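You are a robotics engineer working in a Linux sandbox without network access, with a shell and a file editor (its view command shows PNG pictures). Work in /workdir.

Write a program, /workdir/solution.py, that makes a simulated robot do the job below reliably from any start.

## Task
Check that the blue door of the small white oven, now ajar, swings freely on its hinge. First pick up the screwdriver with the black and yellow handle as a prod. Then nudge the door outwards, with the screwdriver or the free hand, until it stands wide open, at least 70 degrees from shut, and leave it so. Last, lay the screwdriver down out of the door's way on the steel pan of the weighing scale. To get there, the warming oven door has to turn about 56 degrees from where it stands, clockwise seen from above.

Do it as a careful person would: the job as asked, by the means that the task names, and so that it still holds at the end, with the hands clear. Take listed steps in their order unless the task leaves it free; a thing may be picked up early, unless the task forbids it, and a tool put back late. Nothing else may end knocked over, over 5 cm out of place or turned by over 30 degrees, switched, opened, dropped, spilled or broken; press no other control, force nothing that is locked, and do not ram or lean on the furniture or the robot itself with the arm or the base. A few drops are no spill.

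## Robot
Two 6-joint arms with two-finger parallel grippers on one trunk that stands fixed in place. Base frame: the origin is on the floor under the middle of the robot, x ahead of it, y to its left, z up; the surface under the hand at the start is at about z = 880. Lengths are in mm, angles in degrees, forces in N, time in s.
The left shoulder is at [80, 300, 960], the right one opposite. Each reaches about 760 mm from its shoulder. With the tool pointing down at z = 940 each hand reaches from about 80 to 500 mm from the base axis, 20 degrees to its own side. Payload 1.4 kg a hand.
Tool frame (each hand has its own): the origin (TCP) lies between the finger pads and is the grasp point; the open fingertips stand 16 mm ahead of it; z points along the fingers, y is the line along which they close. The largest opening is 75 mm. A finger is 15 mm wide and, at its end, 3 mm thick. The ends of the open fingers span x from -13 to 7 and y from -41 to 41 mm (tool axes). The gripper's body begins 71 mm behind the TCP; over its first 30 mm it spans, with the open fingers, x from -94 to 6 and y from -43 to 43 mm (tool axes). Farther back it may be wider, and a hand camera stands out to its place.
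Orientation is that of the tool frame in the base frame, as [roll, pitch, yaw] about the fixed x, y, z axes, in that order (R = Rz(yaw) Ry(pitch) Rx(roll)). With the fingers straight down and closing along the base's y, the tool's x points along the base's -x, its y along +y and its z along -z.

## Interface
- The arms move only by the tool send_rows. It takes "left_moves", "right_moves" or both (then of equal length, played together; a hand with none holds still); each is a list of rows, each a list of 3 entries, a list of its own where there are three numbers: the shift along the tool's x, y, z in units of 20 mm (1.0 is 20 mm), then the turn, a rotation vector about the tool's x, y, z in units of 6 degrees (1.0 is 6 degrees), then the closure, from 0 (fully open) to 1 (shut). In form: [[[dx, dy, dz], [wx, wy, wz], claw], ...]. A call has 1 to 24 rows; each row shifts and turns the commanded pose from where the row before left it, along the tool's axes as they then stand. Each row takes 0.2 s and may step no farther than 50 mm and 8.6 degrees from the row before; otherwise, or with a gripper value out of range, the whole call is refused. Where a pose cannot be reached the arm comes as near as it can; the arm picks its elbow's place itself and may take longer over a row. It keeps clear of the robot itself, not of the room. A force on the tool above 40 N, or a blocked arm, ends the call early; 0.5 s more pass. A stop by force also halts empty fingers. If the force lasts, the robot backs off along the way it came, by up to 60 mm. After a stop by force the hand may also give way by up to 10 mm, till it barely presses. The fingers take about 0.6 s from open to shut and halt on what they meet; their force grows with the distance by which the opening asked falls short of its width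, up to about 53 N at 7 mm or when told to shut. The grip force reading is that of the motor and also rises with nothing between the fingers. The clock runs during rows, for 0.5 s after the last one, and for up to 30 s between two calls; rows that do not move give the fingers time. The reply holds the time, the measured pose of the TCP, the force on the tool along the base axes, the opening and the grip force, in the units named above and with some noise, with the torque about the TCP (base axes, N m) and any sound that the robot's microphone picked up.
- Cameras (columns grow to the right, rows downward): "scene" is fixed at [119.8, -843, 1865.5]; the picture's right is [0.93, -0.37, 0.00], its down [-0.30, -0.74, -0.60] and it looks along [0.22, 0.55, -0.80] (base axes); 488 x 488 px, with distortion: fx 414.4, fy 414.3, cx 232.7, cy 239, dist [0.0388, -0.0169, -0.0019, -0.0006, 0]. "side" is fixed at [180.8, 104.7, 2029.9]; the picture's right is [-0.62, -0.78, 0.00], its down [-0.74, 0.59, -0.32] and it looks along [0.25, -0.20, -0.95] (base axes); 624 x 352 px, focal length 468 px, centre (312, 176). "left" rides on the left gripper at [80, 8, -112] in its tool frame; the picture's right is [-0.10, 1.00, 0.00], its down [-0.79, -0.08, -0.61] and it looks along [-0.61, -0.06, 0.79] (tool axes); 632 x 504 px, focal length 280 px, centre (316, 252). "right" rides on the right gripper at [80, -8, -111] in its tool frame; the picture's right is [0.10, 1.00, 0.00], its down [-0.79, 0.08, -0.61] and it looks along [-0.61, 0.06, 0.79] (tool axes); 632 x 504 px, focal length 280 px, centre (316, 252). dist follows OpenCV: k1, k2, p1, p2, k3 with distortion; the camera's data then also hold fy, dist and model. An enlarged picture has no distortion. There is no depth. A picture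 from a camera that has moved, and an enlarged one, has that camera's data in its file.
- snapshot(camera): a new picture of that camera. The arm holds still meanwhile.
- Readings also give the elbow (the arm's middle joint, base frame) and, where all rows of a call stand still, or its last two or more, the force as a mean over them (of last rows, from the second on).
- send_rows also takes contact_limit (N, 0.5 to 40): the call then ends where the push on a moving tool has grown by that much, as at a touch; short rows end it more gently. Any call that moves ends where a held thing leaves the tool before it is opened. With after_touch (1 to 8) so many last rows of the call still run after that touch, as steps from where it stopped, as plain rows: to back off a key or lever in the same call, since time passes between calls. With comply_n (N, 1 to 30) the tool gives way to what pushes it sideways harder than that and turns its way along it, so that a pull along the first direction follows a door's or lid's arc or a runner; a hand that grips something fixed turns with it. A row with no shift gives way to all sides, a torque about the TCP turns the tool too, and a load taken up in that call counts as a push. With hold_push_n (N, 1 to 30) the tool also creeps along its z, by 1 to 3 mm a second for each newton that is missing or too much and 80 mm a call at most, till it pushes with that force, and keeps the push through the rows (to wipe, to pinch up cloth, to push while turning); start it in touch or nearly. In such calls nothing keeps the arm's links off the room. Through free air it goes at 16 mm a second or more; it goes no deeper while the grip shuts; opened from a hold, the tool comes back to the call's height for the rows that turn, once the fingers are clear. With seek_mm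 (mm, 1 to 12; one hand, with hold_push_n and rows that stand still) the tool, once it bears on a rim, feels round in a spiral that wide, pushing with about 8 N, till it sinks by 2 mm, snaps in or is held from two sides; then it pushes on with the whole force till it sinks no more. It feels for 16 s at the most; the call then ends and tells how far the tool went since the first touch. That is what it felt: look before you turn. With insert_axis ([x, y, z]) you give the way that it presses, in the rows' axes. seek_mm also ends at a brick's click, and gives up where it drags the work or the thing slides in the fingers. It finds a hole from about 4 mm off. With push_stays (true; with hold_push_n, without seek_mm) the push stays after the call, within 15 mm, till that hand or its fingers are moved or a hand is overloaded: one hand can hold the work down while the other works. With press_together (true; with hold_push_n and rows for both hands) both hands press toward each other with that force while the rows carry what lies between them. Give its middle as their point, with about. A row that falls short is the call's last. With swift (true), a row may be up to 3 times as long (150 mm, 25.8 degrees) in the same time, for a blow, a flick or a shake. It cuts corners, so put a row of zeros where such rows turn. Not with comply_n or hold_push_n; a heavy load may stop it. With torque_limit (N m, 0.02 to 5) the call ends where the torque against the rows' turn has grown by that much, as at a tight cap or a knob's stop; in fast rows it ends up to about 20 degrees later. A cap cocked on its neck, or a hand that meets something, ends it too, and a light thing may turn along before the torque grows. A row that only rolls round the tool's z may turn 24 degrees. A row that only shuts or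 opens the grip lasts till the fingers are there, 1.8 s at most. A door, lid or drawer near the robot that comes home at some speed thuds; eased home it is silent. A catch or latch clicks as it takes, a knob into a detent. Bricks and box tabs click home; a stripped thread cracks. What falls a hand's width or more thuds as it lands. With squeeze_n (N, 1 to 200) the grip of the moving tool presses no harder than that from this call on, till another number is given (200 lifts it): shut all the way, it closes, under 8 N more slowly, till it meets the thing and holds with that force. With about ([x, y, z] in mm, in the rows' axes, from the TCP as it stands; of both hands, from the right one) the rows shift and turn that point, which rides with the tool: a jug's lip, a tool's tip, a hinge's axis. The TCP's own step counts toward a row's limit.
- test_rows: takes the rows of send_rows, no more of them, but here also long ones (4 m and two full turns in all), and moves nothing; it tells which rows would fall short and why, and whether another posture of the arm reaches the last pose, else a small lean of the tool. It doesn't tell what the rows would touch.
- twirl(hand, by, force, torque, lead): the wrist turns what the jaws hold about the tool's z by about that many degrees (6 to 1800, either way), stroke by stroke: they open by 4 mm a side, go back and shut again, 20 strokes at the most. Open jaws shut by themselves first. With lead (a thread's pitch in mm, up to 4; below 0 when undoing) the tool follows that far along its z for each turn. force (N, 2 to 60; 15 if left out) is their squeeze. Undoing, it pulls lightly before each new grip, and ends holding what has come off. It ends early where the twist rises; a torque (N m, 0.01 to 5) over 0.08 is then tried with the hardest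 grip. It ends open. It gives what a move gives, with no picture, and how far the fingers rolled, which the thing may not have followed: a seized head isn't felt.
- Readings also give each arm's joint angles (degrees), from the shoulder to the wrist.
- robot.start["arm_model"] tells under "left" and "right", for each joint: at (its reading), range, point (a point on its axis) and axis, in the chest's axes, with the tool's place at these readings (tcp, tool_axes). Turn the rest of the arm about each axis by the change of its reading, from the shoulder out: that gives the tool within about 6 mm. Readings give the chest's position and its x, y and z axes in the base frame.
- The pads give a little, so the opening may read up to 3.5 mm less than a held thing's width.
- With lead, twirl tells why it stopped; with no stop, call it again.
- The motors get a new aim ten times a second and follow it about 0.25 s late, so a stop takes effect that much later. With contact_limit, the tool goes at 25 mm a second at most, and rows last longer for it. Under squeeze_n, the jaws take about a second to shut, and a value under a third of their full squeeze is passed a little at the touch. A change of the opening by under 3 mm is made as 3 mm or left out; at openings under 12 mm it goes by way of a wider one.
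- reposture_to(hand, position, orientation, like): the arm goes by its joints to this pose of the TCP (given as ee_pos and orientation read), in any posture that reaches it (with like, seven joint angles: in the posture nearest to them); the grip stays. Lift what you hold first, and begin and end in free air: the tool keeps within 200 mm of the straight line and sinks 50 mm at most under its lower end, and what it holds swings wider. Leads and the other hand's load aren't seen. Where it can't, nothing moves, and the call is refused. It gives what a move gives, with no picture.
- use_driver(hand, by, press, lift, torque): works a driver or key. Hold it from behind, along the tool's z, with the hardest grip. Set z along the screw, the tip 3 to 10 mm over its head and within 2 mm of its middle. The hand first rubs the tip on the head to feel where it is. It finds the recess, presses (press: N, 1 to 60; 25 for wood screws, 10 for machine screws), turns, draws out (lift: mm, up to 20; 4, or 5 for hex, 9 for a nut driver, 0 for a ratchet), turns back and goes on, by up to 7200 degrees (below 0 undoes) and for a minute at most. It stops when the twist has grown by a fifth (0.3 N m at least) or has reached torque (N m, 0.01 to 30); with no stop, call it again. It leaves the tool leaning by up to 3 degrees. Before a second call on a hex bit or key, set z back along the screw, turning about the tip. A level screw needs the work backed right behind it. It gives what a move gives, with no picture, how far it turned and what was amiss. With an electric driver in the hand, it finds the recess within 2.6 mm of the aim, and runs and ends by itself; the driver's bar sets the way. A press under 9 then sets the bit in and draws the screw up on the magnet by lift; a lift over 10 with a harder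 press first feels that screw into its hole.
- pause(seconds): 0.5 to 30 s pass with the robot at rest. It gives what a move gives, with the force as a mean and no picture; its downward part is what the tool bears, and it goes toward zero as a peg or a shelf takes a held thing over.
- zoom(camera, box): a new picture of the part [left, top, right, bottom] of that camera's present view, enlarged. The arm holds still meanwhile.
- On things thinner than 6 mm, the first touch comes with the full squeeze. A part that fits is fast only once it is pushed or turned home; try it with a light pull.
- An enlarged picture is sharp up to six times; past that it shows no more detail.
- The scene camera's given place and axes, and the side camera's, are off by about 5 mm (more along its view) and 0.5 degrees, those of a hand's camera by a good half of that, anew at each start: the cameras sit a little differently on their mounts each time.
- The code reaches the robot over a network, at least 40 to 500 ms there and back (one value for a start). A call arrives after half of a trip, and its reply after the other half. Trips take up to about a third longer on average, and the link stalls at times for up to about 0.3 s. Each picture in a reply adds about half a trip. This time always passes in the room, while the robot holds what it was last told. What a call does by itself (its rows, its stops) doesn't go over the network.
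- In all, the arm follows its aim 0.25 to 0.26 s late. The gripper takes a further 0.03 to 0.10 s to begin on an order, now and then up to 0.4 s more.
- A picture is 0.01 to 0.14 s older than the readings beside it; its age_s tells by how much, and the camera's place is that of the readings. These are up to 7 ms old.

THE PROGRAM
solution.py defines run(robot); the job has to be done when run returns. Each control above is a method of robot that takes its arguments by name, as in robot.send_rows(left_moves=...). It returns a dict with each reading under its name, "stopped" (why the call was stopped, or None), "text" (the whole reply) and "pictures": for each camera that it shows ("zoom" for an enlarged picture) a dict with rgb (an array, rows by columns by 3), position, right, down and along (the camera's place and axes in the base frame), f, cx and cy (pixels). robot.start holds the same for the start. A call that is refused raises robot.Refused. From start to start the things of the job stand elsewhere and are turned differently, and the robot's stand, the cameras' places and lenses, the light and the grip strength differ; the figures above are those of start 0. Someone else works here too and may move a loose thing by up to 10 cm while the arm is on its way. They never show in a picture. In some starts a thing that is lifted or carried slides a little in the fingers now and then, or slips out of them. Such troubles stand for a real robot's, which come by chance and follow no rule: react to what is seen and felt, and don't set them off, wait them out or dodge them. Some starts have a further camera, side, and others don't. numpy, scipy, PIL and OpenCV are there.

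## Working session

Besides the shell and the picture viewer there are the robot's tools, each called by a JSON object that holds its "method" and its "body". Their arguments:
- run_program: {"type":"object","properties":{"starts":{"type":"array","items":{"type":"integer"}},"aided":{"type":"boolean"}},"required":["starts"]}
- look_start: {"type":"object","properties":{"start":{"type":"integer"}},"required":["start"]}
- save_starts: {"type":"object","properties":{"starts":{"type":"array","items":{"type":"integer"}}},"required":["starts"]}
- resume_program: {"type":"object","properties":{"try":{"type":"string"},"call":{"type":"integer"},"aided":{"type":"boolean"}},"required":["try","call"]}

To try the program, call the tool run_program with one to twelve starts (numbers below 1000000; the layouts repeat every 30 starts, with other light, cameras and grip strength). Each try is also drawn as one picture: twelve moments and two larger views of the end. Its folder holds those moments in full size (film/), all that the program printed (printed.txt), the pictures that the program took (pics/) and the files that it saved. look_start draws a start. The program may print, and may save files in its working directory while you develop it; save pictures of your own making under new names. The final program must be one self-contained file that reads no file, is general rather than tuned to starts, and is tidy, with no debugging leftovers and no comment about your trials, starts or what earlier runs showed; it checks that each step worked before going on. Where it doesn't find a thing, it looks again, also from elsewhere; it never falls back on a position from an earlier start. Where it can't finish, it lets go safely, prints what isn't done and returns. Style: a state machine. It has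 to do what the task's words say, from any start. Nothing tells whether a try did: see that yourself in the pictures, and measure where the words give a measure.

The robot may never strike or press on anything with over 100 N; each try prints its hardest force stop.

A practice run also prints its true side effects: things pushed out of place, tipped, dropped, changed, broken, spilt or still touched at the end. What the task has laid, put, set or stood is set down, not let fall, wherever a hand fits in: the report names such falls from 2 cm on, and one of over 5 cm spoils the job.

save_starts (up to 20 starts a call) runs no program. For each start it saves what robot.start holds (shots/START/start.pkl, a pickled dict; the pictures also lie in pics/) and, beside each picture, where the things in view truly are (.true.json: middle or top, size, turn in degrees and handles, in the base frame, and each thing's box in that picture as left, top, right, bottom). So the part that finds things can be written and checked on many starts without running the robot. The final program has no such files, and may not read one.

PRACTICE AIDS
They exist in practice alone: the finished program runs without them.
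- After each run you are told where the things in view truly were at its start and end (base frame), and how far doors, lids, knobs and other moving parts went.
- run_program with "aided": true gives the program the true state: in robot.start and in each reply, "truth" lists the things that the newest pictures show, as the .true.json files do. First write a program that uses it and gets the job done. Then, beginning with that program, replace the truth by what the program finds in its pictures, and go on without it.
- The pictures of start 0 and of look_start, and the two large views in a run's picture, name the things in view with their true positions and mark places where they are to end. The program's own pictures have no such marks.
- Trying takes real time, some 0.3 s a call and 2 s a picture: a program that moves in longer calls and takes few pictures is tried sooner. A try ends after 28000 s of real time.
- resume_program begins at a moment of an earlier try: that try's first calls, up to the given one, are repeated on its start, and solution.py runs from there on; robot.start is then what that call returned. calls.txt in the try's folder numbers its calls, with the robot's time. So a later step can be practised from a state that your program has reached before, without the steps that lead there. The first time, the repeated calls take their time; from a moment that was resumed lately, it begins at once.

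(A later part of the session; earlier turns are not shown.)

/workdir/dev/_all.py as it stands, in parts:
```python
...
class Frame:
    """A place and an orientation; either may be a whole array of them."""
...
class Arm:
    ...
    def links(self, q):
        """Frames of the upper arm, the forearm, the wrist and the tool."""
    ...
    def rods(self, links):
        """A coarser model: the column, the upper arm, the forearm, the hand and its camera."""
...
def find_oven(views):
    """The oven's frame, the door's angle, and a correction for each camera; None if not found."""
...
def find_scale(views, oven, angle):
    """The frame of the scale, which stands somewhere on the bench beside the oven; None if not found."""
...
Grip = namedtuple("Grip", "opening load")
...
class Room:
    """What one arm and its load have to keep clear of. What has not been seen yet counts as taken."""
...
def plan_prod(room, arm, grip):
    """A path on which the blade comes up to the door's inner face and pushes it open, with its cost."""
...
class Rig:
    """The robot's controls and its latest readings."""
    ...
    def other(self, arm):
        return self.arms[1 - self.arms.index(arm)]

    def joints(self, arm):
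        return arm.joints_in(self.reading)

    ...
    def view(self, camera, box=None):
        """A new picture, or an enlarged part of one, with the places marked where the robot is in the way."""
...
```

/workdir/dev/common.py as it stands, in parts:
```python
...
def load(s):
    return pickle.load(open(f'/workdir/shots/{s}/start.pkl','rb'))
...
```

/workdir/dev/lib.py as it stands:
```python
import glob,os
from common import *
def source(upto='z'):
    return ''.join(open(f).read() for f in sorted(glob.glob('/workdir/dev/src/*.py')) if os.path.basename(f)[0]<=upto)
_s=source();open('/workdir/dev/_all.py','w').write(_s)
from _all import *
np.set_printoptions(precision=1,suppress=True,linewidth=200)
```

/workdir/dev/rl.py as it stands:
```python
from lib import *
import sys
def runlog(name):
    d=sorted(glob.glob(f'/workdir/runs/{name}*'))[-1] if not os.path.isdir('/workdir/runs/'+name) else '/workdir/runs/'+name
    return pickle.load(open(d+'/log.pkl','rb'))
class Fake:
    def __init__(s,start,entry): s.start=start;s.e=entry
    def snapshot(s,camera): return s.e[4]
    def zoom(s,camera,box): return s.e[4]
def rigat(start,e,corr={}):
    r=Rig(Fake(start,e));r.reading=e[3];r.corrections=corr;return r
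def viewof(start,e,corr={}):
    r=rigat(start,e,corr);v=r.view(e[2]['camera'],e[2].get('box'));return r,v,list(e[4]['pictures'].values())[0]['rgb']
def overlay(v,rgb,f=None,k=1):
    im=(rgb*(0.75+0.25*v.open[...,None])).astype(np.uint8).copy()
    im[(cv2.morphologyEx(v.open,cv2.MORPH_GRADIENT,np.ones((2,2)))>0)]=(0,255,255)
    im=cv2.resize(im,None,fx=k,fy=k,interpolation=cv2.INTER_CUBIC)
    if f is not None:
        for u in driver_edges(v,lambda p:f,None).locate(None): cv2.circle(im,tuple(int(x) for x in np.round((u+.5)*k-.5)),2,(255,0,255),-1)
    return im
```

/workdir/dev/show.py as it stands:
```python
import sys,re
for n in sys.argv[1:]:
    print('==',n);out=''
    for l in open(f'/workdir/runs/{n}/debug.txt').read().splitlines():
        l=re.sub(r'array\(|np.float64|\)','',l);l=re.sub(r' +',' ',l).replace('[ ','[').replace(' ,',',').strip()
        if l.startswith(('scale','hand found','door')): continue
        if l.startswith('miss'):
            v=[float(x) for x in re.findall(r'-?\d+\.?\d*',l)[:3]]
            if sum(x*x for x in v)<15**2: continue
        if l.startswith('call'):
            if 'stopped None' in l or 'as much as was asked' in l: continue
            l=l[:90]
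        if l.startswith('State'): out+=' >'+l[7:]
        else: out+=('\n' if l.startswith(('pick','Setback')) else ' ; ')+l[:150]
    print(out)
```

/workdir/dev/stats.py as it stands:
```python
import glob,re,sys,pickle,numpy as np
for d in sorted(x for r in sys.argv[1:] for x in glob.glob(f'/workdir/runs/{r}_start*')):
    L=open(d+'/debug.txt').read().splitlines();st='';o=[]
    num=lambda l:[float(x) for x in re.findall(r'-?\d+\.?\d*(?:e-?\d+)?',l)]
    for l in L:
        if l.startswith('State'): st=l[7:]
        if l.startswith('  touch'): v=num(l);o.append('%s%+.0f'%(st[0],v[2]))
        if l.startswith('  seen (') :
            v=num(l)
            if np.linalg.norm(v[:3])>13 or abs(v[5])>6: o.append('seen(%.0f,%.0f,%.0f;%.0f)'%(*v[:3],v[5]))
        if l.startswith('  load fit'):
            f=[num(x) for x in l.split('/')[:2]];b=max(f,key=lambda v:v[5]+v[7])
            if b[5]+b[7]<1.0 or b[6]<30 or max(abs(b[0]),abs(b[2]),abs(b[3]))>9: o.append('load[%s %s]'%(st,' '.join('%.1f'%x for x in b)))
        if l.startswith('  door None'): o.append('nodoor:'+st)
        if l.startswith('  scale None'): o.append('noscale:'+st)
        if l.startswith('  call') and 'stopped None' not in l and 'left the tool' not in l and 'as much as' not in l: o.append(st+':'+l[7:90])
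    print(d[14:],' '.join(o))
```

View /workdir/view/a.png

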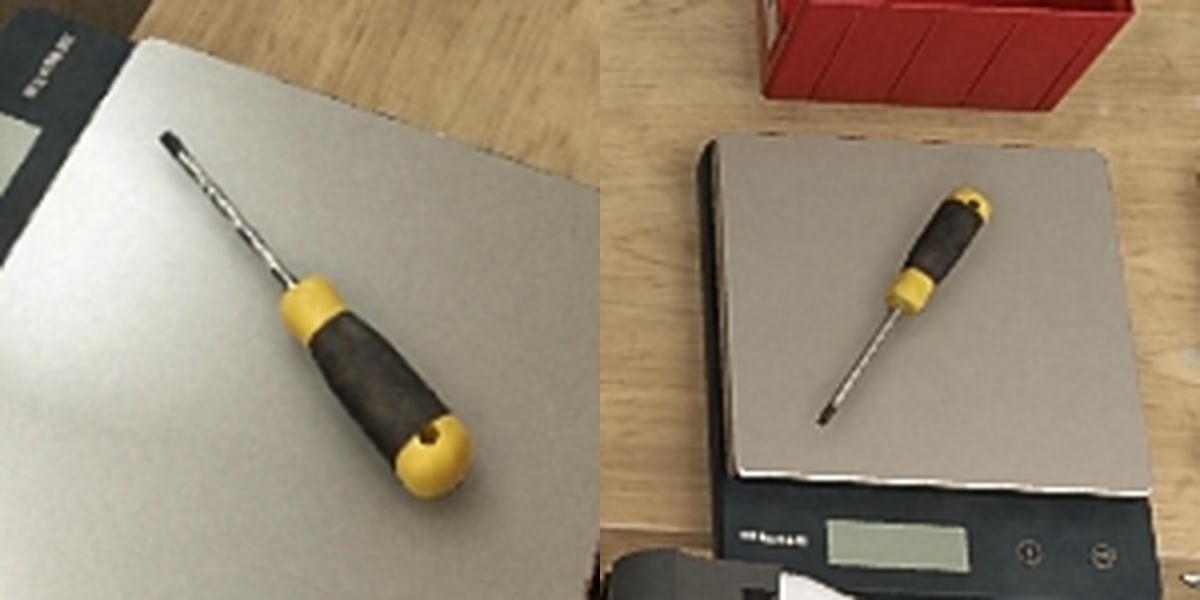

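{"method": "run_program", "body": {"starts": [321,322,323,324,325,326,327,328,329]}}

```text
start 321: the program ran to its end; ended at 136 s after 64 calls; force stops 0; side effects: none; picture: runs/028_start321/film.png
truly, at the start (base frame, mm): flat screwdriver middle [595.0, -251.0, 895.0], turned -168.0 degrees; warming oven door middle [789.0, -106.0, 1037.0], turned to 30.0 degrees (shut 0.0, open 100.0); parts scale pan top [373.0, -585.0, 930.0], turned 135.0 degrees; scale power key middle [204.0, -501.0, 914.0], slid to -0.0 (shut 0.0, open 2.0); scale tare key middle [168.0, -536.0, 914.0], slid to -0.0 (shut 0.0, open 2.0); parts scale middle [349.0, -561.0, 905.0], turned 135.0 degrees; left checking bench drawer middle [629.0, -315.0, 757.0], slid to 0.0 (shut 0.0, open 465.0); warming oven dial middle [658.0, -326.0, 985.0], turned to 0.0 degrees (shut 0.0, open 135.0); skirted relay middle [106.0, -643.0, 903.0], turned 135.0 degrees
truly, at the end (base frame, mm): flat screwdriver middle [411.0, -579.0, 945.0], turned 17.0 degrees; warming oven door middle [832.0, 57.0, 1037.0], turned to 89.3 degrees (shut 0.0, open 100.0); parts scale pan top [373.0, -585.0, 930.0], turned 135.0 degrees; scale power key middle [204.0, -501.0, 914.0], slid to -0.0 (shut 0.0, open 2.0)
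truly, parts that move: warming oven door turns from 0 (shut) to 100 (open) degrees: 30 at the start, 30 to 89.3 on the way, 89.3 at the end; scale power key slides from 0 (shut) to 2 (open) mm: -0 at the start, -0 to -0 on the way, -0 at the end; scale tare key slides from 0 (shut) to 2 (open) mm: -0 at the start, -0 to -0 on the way, -0 at the end; left checking bench drawer slides from 0 (shut) to 465 (open) mm: 0 at the start, 0 to 0 on the way, 0 at the end; warming oven dial turns from 0 (shut) to 135 (open) degrees: 0 at the start, 0 to 0 on the way, 0 at the end
survey assess choose reach aim grasp check_grip relay withdraw survey assess choose reach aim grasp check_grip line_up push check_door check_grip lay withdraw survey assess report

start 322: the program ran to its end; ended at 143 s after 68 calls; force stops 0; side effects: none; picture: runs/028_start322/film.png
truly, at the start (base frame, mm): flat screwdriver middle [581.0, -392.0, 895.0], turned 33.0 degrees; warming oven door middle [718.0, -176.0, 1037.0], turned to 30.0 degrees (shut 0.0, open 100.0); parts scale pan top [362.0, -677.0, 930.0], turned 135.0 degrees; scale power key middle [192.0, -593.0, 914.0], slid to -0.0 (shut 0.0, open 2.0); scale tare key middle [157.0, -628.0, 914.0], slid to -0.0 (shut 0.0, open 2.0); parts scale middle [337.0, -653.0, 905.0], turned 135.0 degrees; skirted relay middle [35.0, -714.0, 903.0], turned 135.0 degrees; skirted relay middle [-14.0, -764.0, 903.0], turned 135.0 degrees; relay tester middle [95.0, -873.0, 911.0], turned 135.0 degrees; skirted relay middle [-64.0, -813.0, 903.0], turned 135.0 degrees; warming oven dial middle [587.0, -396.0, 985.0], turned to 0.0 degrees (shut 0.0, open 135.0)
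truly, at the end (base frame, mm): flat screwdriver middle [345.0, -683.0, 945.0], turned 178.0 degrees; warming oven door middle [755.0, -20.0, 1037.0], turned to 86.6 degrees (shut 0.0, open 100.0); parts scale pan top [362.0, -677.0, 930.0], turned 135.0 degrees
truly, parts that move: warming oven door turns from 0 (shut) to 100 (open) degrees: 30 at the start, 30 to 86.6 on the way, 86.6 at the end; scale power key slides from 0 (shut) to 2 (open) mm: -0 at the start, -0 to -0 on the way, -0 at the end; scale tare key slides from 0 (shut) to 2 (open) mm: -0 at the start, -0 to -0 on the way, -0 at the end; warming oven dial turns from 0 (shut) to 135 (open) degrees: 0 at the start, 0 to 0 on the way, 0 at the end; left checking bench drawer slides from 0 (shut) to 465 (open) mm: 0 at the start, 0 to 0 on the way, 0 at the end
survey assess choose reach aim grasp check_grip relay withdraw survey assess choose reach aim grasp check_grip line_up push check_door check_grip lay withdraw survey assess report

start 323: the program ran to its end; ended at 86 s after 45 calls; force stops 0; side effects: none; picture: runs/028_start323/film.png
truly, at the start (base frame, mm): flat screwdriver middle [480.0, -306.0, 895.0], turned -35.0 degrees; warming oven door middle [718.0, -176.0, 1037.0], turned to 30.0 degrees (shut 0.0, open 100.0); parts scale pan top [362.0, -677.0, 930.0], turned 135.0 degrees; scale power key middle [192.0, -593.0, 914.0], slid to -0.0 (shut 0.0, open 2.0); scale tare key middle [157.0, -628.0, 914.0], slid to -0.0 (shut 0.0, open 2.0); parts scale middle [337.0, -653.0, 905.0], turned 135.0 degrees; skirted relay middle [35.0, -714.0, 903.0], turned 135.0 degrees; skirted relay middle [-14.0, -764.0, 903.0], turned 135.0 degrees; relay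 tester middle [95.0, -873.0, 911.0], turned 135.0 degrees; skirted relay middle [-64.0, -813.0, 903.0], turned 135.0 degrees; warming oven dial middle [587.0, -396.0, 985.0], turned to 0.0 degrees (shut 0.0, open 135.0)
truly, at the end (base frame, mm): flat screwdriver middle [362.0, -693.0, 945.0], turned -88.0 degrees; warming oven door middle [755.0, -20.0, 1037.0], turned to 86.2 degrees (shut 0.0, open 100.0); parts scale pan top [362.0, -677.0, 930.0], turned 135.0 degrees
truly, parts that move: warming oven door turns from 0 (shut) to 100 (open) degrees: 30 at the start, 30 to 86.2 on the way, 86.2 at the end; scale power key slides from 0 (shut) to 2 (open) mm: -0 at the start, -0 to -0 on the way, -0 at the end; scale tare key slides from 0 (shut) to 2 (open) mm: -0 at the start, -0 to -0 on the way, -0 at the end; warming oven dial turns from 0 (shut) to 135 (open) degrees: 0 at the start, 0 to 0 on the way, 0 at the end; left checking bench drawer slides from 0 (shut) to 465 (open) mm: 0 at the start, 0 to 0 on the way, 0 at the end; relay test key slides from 0 (shut) to 2 (open) mm: -0 at the start, -0 to -0 on the way, -0 at the end
survey assess choose reach aim choose reach aim grasp check_grip line_up push check_door check_grip lay withdraw survey assess report

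start 324: the program ran to its end; ended at 166 s after 99 calls; force stops 0; side effects: none; picture: runs/028_start324/film.png
truly, at the start (base frame, mm): flat screwdriver middle [405.0, -453.0, 895.0], turned 166.0 degrees; warming oven door middle [683.0, -212.0, 1037.0], turned to 30.0 degrees (shut 0.0, open 100.0); parts scale pan top [264.0, -689.0, 930.0], turned 135.0 degrees; scale power key middle [95.0, -604.0, 914.0], slid to -0.0 (shut 0.0, open 2.0); scale tare key middle [59.0, -639.0, 914.0], slid to -0.0 (shut 0.0, open 2.0); parts scale middle [240.0, -664.0, 905.0], turned 135.0 degrees; skirted relay middle [0.0, -750.0, 903.0], turned 135.0 degrees; skirted relay middle [-49.0, -799.0, 903.0], turned 135.0 degrees; relay tester middle [60.0, -909.0, 911.0], turned 135.0 degrees; warming oven dial middle [552.0, -432.0, 985.0], turned to 0.0 degrees (shut 0.0, open 135.0); skirted relay middle [-99.0, -849.0, 903.0], turned 135.0 degrees; left checking bench drawer middle [523.0, -421.0, 757.0], slid to 0.0 (shut 0.0, open 465.0)
truly, at the end (base frame, mm): flat screwdriver middle [253.0, -649.0, 943.0], turned 80.0 degrees; warming oven door middle [722.0, -53.0, 1037.0], turned to 87.3 degrees (shut 0.0, open 100.0); parts scale pan top [264.0, -689.0, 930.0], turned 135.0 degrees
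truly, parts that move: warming oven door turns from 0 (shut) to 100 (open) degrees: 30 at the start, 30 to 87.3 on the way, 87.3 at the end; scale power key slides from 0 (shut) to 2 (open) mm: -0 at the start, -0 to -0 on the way, -0 at the end; scale tare key slides from 0 (shut) to 2 (open) mm: -0 at the start, -0 to -0 on the way, -0 at the end; warming oven dial turns from 0 (shut) to 135 (open) degrees: 0 at the start, 0 to 0 on the way, 0 at the end; left checking bench drawer slides from 0 (shut) to 465 (open) mm: 0 at the start, 0 to 0 on the way, 0 at the end; relay test key slides from 0 (shut) to 2 (open) mm: -0 at the start, -0 to -0 on the way, -0 at the end
survey assess choose reach aim choose reach aim grasp check_grip relay withdraw survey assess choose reach aim grasp check_grip line_up relay withdraw survey assess choose reach aim grasp check_grip line_up push check_door check_grip lay withdraw survey assess report

start 325: the program ran to its end; ended at 70 s after 39 calls; force stops 0; side effects: none; picture: runs/028_start325/film.png
truly, at the start (base frame, mm): flat screwdriver middle [467.0, -364.0, 895.0], turned 70.0 degrees; warming oven door middle [718.0, -176.0, 1037.0], turned to 30.0 degrees (shut 0.0, open 100.0); parts scale pan top [281.0, -634.0, 930.0], turned 135.0 degrees; scale power key middle [111.0, -549.0, 914.0], slid to -0.0 (shut 0.0, open 2.0); parts scale middle [256.0, -610.0, 905.0], turned 135.0 degrees; scale tare key middle [76.0, -585.0, 914.0], slid to -0.0 (shut 0.0, open 2.0); skirted relay middle [35.0, -714.0, 903.0], turned 135.0 degrees; relay tester middle [95.0, -873.0, 911.0], turned 135.0 degrees; warming oven dial middle [587.0, -396.0, 985.0], turned to 0.0 degrees (shut 0.0,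 open 135.0); middle checking bench drawer middle [83.0, -861.0, 757.0], slid to 0.0 (shut 0.0, open 465.0); red reject bin middle [461.0, -843.0, 942.0], turned 135.0 degrees
truly, at the end (base frame, mm): flat screwdriver middle [298.0, -631.0, 945.0], turned -2.0 degrees; warming oven door middle [754.0, -22.0, 1037.0], turned to 85.6 degrees (shut 0.0, open 100.0); parts scale pan top [281.0, -634.0, 930.0], turned 135.0 degrees
truly, parts that move: warming oven door turns from 0 (shut) to 100 (open) degrees: 30 at the start, 30 to 85.6 on the way, 85.6 at the end; scale power key slides from 0 (shut) to 2 (open) mm: -0 at the start, -0 to -0 on the way, -0 at the end; scale tare key slides from 0 (shut) to 2 (open) mm: -0 at the start, -0 to -0 on the way, -0 at the end; warming oven dial turns from 0 (shut) to 135 (open) degrees: 0 at the start, 0 to 0 on the way, 0 at the end; middle checking bench drawer slides from 0 (shut) to 465 (open) mm: 0 at the start, 0 to 0 on the way, 0 at the end; left checking bench drawer slides from 0 (shut) to 465 (open) mm: 0 at the start, 0 to 0 on the way, 0 at the end
survey assess choose reach aim grasp check_grip line_up push check_door check_grip lay withdraw survey assess report

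start 326: the program ran to its end; ended at 78 s after 40 calls; force stops 0; side effects: none; picture: runs/028_start326/film.png
truly, at the start (base frame, mm): flat screwdriver middle [445.0, -407.0, 895.0], turned -29.0 degrees; warming oven door middle [647.0, -247.0, 1037.0], turned to 30.0 degrees (shut 0.0, open 100.0); parts scale pan top [228.0, -723.0, 930.0], turned 135.0 degrees; scale power key middle [58.0, -638.0, 914.0], slid to -0.0 (shut 0.0, open 2.0); parts scale middle [203.0, -698.0, 905.0], turned 135.0 degrees; scale tare key middle [23.0, -673.0, 914.0], slid to -0.0 (shut 0.0, open 2.0); skirted relay middle [-35.0, -785.0, 903.0], turned 135.0 degrees; warming oven dial middle [516.0, -467.0, 985.0], turned to 0.0 degrees (shut 0.0, open 135.0); skirted relay middle [-85.0, -834.0, 903.0], turned 135.0 degrees; relay test key middle [-18.0, -902.0, 930.0], slid to -0.0 (shut 0.0, open 2.0); left checking bench drawer middle [488.0, -457.0, 757.0], slid to 0.0 (shut 0.0, open 465.0); relay tester middle [25.0, -944.0, 911.0], turned 135.0 degrees
truly, at the end (base frame, mm): flat screwdriver middle [226.0, -735.0, 945.0], turned -87.0 degrees; warming oven door middle [684.0, -91.0, 1037.0], turned to 86.2 degrees (shut 0.0, open 100.0); parts scale pan top [228.0, -723.0, 930.0], turned 135.0 degrees
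truly, parts that move: warming oven door turns from 0 (shut) to 100 (open) degrees: 30 at the start, 30 to 86.2 on the way, 86.2 at the end; scale power key slides from 0 (shut) to 2 (open) mm: -0 at the start, -0 to -0 on the way, -0 at the end; scale tare key slides from 0 (shut) to 2 (open) mm: -0 at the start, -0 to -0 on the way, -0 at the end; warming oven dial turns from 0 (shut) to 135 (open) degrees: 0 at the start, 0 to 0 on the way, 0 at the end; relay test key slides from 0 (shut) to 2 (open) mm: -0 at the start, -0 to -0 on the way, -0 at the end; left checking bench drawer slides from 0 (shut) to 465 (open) mm: 0 at the start, 0 to 0 on the way, 0 at the end; middle checking bench drawer slides from 0 (shut) to 465 (open) mm: 0 at the start, 0 to 0 on the way, 0 at the end
survey assess choose reach aim grasp check_grip line_up push check_door check_grip lay withdraw survey assess report

start 327: the program ran to its end; ended at 87 s after 39 calls; force stops 0; side effects: none; picture: runs/028_start327/film.png
truly, at the start (base frame, mm): flat screwdriver middle [571.0, -306.0, 895.0], turned -39.0 degrees; warming oven door middle [753.0, -141.0, 1037.0], turned to 30.0 degrees (shut 0.0, open 100.0); parts scale pan top [402.0, -637.0, 930.0], turned 135.0 degrees; scale power key middle [233.0, -552.0, 914.0], slid to -0.0 (shut 0.0, open 2.0); left checking bench drawer middle [594.0, -351.0, 757.0], slid to 0.0 (shut 0.0, open 465.0); warming oven dial middle [622.0, -361.0, 985.0], turned to 0.0 degrees (shut 0.0, open 135.0); scale tare key middle [197.0, -588.0, 914.0], slid to -0.0 (shut 0.0, open 2.0); parts scale middle [378.0, -612.0, 905.0], turned 135.0 degrees
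truly, at the end (base frame, mm): flat screwdriver middle [413.0, -628.0, 946.0], turned 1.0 degrees; warming oven door middle [791.0, 17.0, 1037.0], turned to 86.9 degrees (shut 0.0, open 100.0); parts scale pan top [402.0, -637.0, 930.0], turned 135.0 degrees
truly, parts that move: warming oven door turns from 0 (shut) to 100 (open) degrees: 30 at the start, 30 to 86.9 on the way, 86.9 at the end; scale power key slides from 0 (shut) to 2 (open) mm: -0 at the start, -0 to -0 on the way, -0 at the end; left checking bench drawer slides from 0 (shut) to 465 (open) mm: 0 at the start, 0 to 0 on the way, 0 at the end; warming oven dial turns from 0 (shut) to 135 (open) degrees: 0 at the start, 0 to 0 on the way, 0 at the end; scale tare key slides from 0 (shut) to 2 (open) mm: -0 at the start, -0 to -0 on the way, -0 at the end; relay test key slides from 0 (shut) to 2 (open) mm: -0 at the start, -0 to -0 on the way, -0 at the end; middle checking bench drawer slides from 0 (shut) to 465 (open) mm: 0 at the start, 0 to 0 on the way, 0 at the end
survey assess choose reach aim grasp check_grip line_up push check_door check_grip lay withdraw survey assess report

start 328: the program ran to its end; ended at 134 s after 73 calls; force stops 0; side effects: none; picture: runs/028_start328/film.png
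truly, at the start (base frame, mm): flat screwdriver middle [553.0, -383.0, 895.0], turned -132.0 degrees; warming oven door middle [789.0, -176.0, 1037.0], turned to 30.0 degrees (shut 0.0, open 100.0); parts scale pan top [349.0, -631.0, 930.0], turned 135.0 degrees; scale power key middle [179.0, -547.0, 914.0], slid to -0.0 (shut 0.0, open 2.0); scale tare key middle [144.0, -582.0, 914.0], slid to -0.0 (shut 0.0, open 2.0); parts scale middle [324.0, -607.0, 905.0], turned 135.0 degrees; skirted relay middle [106.0, -714.0, 903.0], turned 135.0 degrees; skirted relay middle [57.0, -764.0, 903.0], turned 135.0 degrees; skirted relay middle [7.0, -813.0, 903.0], turned 135.0 degrees; relay tester middle [166.0, -873.0, 911.0], turned 135.0 degrees
truly, at the end (base frame, mm): flat screwdriver middle [366.0, -602.0, 942.0], turned 98.0 degrees; warming oven door middle [823.0, -24.0, 1037.0], turned to 84.7 degrees (shut 0.0, open 100.0); parts scale pan top [349.0, -631.0, 930.0], turned 135.0 degrees
truly, parts that move: warming oven door turns from 0 (shut) to 100 (open) degrees: 30 at the start, 30 to 84.7 on the way, 84.7 at the end; scale power key slides from 0 (shut) to 2 (open) mm: -0 at the start, -0 to -0 on the way, -0 at the end; scale tare key slides from 0 (shut) to 2 (open) mm: -0 at the start, -0 to -0 on the way, -0 at the end; warming oven dial turns from 0 (shut) to 135 (open) degrees: 0 at the start, 0 to 0 on the way, 0 at the end; left checking bench drawer slides from 0 (shut) to 465 (open) mm: 0 at the start, 0 to 0 on the way, 0 at the end; middle checking bench drawer slides from 0 (shut) to 465 (open) mm: 0 at the start, 0 to 0 on the way, 0 at the end
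survey assess choose reach aim choose reach aim grasp check_grip relay withdraw survey assess choose reach aim grasp check_grip line_up push check_door check_grip lay withdraw survey assess report

start 329: the program ran to its end; ended at 90 s after 41 calls; force stops 0; side effects: none; picture: runs/028_start329/film.png
truly, at the start (base frame, mm): flat screwdriver middle [463.0, -480.0, 895.0], turned -70.0 degrees; warming oven door middle [718.0, -176.0, 1037.0], turned to 30.0 degrees (shut 0.0, open 100.0); parts scale pan top [370.0, -723.0, 930.0], turned 135.0 degrees; scale power key middle [200.0, -639.0, 914.0], slid to -0.0 (shut 0.0, open 2.0); scale tare key middle [165.0, -674.0, 914.0], slid to -0.0 (shut 0.0, open 2.0); skirted relay middle [35.0, -714.0, 903.0], turned 135.0 degrees; parts scale middle [345.0, -699.0, 905.0], turned 135.0 degrees; skirted relay middle [-14.0, -764.0, 903.0], turned 135.0 degrees; relay tester middle [95.0, -873.0, 911.0], turned 135.0 degrees; skirted relay middle [-64.0, -813.0, 903.0], turned 135.0 degrees; middle checking bench drawer middle [83.0, -861.0, 757.0], slid to 0.0 (shut 0.0, open 465.0); warming oven dial middle [587.0, -396.0, 985.0], turned to 0.0 degrees (shut 0.0, open 135.0)
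truly, at the end (base frame, mm): flat screwdriver middle [334.0, -718.0, 945.0], turned -165.0 degrees; warming oven door middle [754.0, -22.0, 1037.0], turned to 85.6 degrees (shut 0.0, open 100.0); parts scale pan top [370.0, -723.0, 930.0], turned 135.0 degrees
truly, parts that move: warming oven door turns from 0 (shut) to 100 (open) degrees: 30 at the start, 30 to 85.6 on the way, 85.6 at the end; scale power key slides from 0 (shut) to 2 (open) mm: -0 at the start, -0 to -0 on the way, -0 at the end; scale tare key slides from 0 (shut) to 2 (open) mm: -0 at the start, -0 to -0 on the way, -0 at the end; middle checking bench drawer slides from 0 (shut) to 465 (open) mm: 0 at the start, 0 to 0 on the way, 0 at the end; warming oven dial turns from 0 (shut) to 135 (open) degrees: 0 at the start, 0 to 0 on the way, 0 at the end; left checking bench drawer slides from 0 (shut) to 465 (open) mm: 0 at the start, 0 to 0 on the way, 0 at the end
survey assess choose reach aim grasp check_grip line_up push check_door check_grip lay withdraw survey assess report
```

```bash
cd /workdir; python3 dev/stats.py 028
```

```text
028_start321 g-4 load[check_grip 9.7 -0.9 -0.0 -0.8 -0.9 0.6 67.0 0.6] r+2 g-5 l+9
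028_start322 g+1 r-0 g+0 l+4
028_start323 seen(97,14,-17;-4) g-1 load[line_up -0.6 -0.3 -0.5 1.4 -3.0 0.5 87.0 0.5] load[lay -0.4 2.2 -0.0 0.8 0.4 0.5 101.0 0.5] l-5
028_start324 seen(24,78,-3;4) seen(13,-0,-7;-2) g-1 r-4 seen(6,1,-13;-3) g+3 r-4 seen(7,3,-12;1) g+3 l-0
028_start325 g+8 l-0
028_start326 g+0 l+1
028_start327 g+4 load[check_grip -3.7 0.5 10.8 0.3 -0.6 0.7 90.0 0.9] l+4
028_start328 seen(59,-5,5;6) seen(18,17,-3;1) g-3 r-6 g+0 l+4
028_start329 g+6 l-4
```

```bash
cd /workdir; python3 dev/show.py 028_start324 | cut -c1-800; cat > dev/t_prodfail.py <<'E'
from rl import *
import time
start,log=runlog('028_start324');loads=pickle.load(open('/workdir/runs/028_start324/loads.pkl','rb'))
class Fk:
    def __init__(s): s.start=start
    def snapshot(s,camera): return start
rig=Rig(Fk());views=[rig.view(c) for c in rig.fixed_cameras];o,a,cor=find_oven(views)
for v,c in zip(views,cor): v.frame=c@v.frame
S=find_scale(views,o,a);arm=rig.arms[0]
for i,pri,res in loads[2:6]:
    r=rigat(start,log[i]);other=r.arms[1];room=Room(o,a,S,other.rods(other.links(r.joints(other))))
    for name,l in (('prior',pri),('fit',res)):
        f=Frame(*l);p,c=plan_prod(room,arm,Grip(32.,f));print(i,name,f.origin,f.axes[:,0]*10,round(c,1))
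E
cd dev; OMP_NUM_THREADS=1 python3 t_prodfail.py
```

```text
== 028_start324
 >survey ; found [([460.1, -463.9, 895.5], (1.4, ([460.2, -462.2, 895.5], (1.5] >assess >choose ; costs 15.410150695683669 4.148059637114846
pick 1.9 right 58.879999999999995 [14. 0. 3.9] [0.9 0. -0.5] [-0.5 0. -0.9] True >reach >aim ; seen ([23.6, 77.8, -2.7], [0.4, 1.6, 4.2] >choose ; costs 15.289724464120894 4.845049117624475
pick 2.6 right 60.72 [4. 0. 3.3] [0.8 0. -0.6] [-0.6 0. -0.8] True >reach >aim ; seen ([12.8, -0.2, -7.3], [-0.4, -1.6, -2.5] ; seen ([2.5, 1.2, 0.9], [0., 0.1, 0.1] >grasp ; touch [0.3 -2.7 -1.2] [-2.8, 1.2, 4.2] ; grip 29.5 56.4 [0.7 -3.7 -1.6] ; miss [-4.7 0.2 -20. ] [0.2 3. -0. ] F [0.6, -0.9, -2.9] w 29.2 t 28.6 >check_grip ; load fit [4.9 -3.1 -0.6 2.8 1.5] 0.52 61 0.58 / [0.8 -1. -1.4 4.5 0.4] 0.46 63 0.49 / >relay ; load fit [0.9 -1.1 0.2 -0.1 1.3] 0.52 62 0.64 / [-0.2 -0.8 -0.4 0.1 1.5] 0.58 62 0.66 / ; touch [0.8 -0. -4.4] [-0.5, -1.3, 7.4] ; miss [1.2 -1.3 -16.4] [0.3 1.1 -0.2] F [-0.7, -0.3, -4.7] w 53.3 t 44.6 >withdraw >survey ; found [([445.8, -335.2, 895.6], (1.4, ([445.6, -335.2, 895.4], (1.4] >assess >choose
pick 0.2 right 61.41428571428571 [-5. -0. 3.9] [0.9 0. -0.3] [-0.3 0. -0.9] False >reach >aim ; seen ([6.3, 1.4, -12.9], [1.2, -1.9, -2.7] ; seen ([0.8, 3.1, 4.5], [-0.1, 0.2, 0.1] ; seen ([-1.9, -2.7, -0.7], [1.9, -3.1, 0. ] >grasp ; touch [4.3 -0.7 2.7] [-0.7, -1.4, 3.5] ; grip 29.2 55.5 [2.6 3.6 2. ] ; miss [-2.3 1.6 -17. ] [-0.7 1.5 0.2] F [-0.4, 0.7, -2.8] w 29.2 t 70.2 >check_grip ; load fit [3.9 -1. 1.3 -2.1 0.4] 0.61 75 0.60 / [4.1 -1.1 1.6 -2.1 0.4] 0.64 75 0.62 / >line_up >relay ; load fit [-0.6 -0.5 0.3 0.3 0. ] 0.63 75 0.69 / [-0.5 -0.6 0.5 0.4 -0. ] 0.65 75 0.71 / ; touch [0.9 0.4 -4.1] [3.1, -1.8, 8.4] ; miss [-4.9 8. -20.1] [-3.5 1.3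 0.5] F [-1.9, 1.2, -3.4] w 53.3 t 84.5 >withdraw >survey ; found [([447.6, -337.7, 895.6], (1.4, ([446.8, -338.4, 895.4], (1.4] >assess >choose
pick 0.2 right 61.41428571428571 [-5. -0. 3.9] [0.9 0. -0.3] [-0.3 0. -0.9] False >reach >aim ; seen ([6.8, 3.3, -12. ], [1.7, -1.8, 1.1] ; seen ([0.8, 3.4, 2.8], [0.2, -0.2, -0.1] ; seen ([-0.1, 0.1, 0.8], [-0.2, 0.2, 0.2] >grasp ; touch [-0.4 -1.1 2.7] [-0.8, -1.7, 4.1] ; grip 29.2 56.2 [-1.9 0.9 2.4] ; miss [-1. 4. -18.6] [-1.1 1.1 0.3] F [0.0, 0.5, -3.3] w 29.2 t 108.2 >check_grip ; load fit [0.8 -0.6 1. -1.6 -0. ] 0.57 75 0.73 / [0.3 -0.3 1.1 -1.5 -0.1] 0.55 74 0.74 / >line_up ; prod 2.4 [1.3 21.2 147.1 -72. 151.7 95. ] [31.6 32.6 111.7 -31.6 156.7 106.3] [21.2 290.4 957.7 86. 290.1 952.2] ; load fit [1.4 -0.4 -0.1 -0.6 -0. ] 0.51 76 0.53 / [0.8 -0. -0.1 -0.2 -0.3] 0.49 75 0.48 / >push >check_door >check_grip ; load fit [5.2 -1.5 -0.4 0.4 0. ] 0.57 74 0.57 / [2.9 -1.3 1. 0.6 -0.2] 0.5
12 prior [6. 0. 2.] [ 9.4  0.  -3.4] 2.2
12 fit [ 9.5 -0.2 -0.7] [ 9.3 -0.4 -3.7] inf
13 prior [ 9.5 -0.2 -0.7] [ 9.3 -0.4 -3.7] inf
13 fit [ 8.9 -0.1 -1.1] [ 9.3 -0.3 -3.8] inf
19 prior [6. 0. 2.] [ 9.4  0.  -3.4] 2.2
19 fit [ 6.7 -0.1  1.1] [ 9.3 -0.3 -3.6] 2.8
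20 prior [ 6.7 -0.1  1.1] [ 9.3 -0.3 -3.6] 2.8
20 fit [ 7.8 -0.2  0.2] [ 9.3 -0.4 -3.6] inf
```

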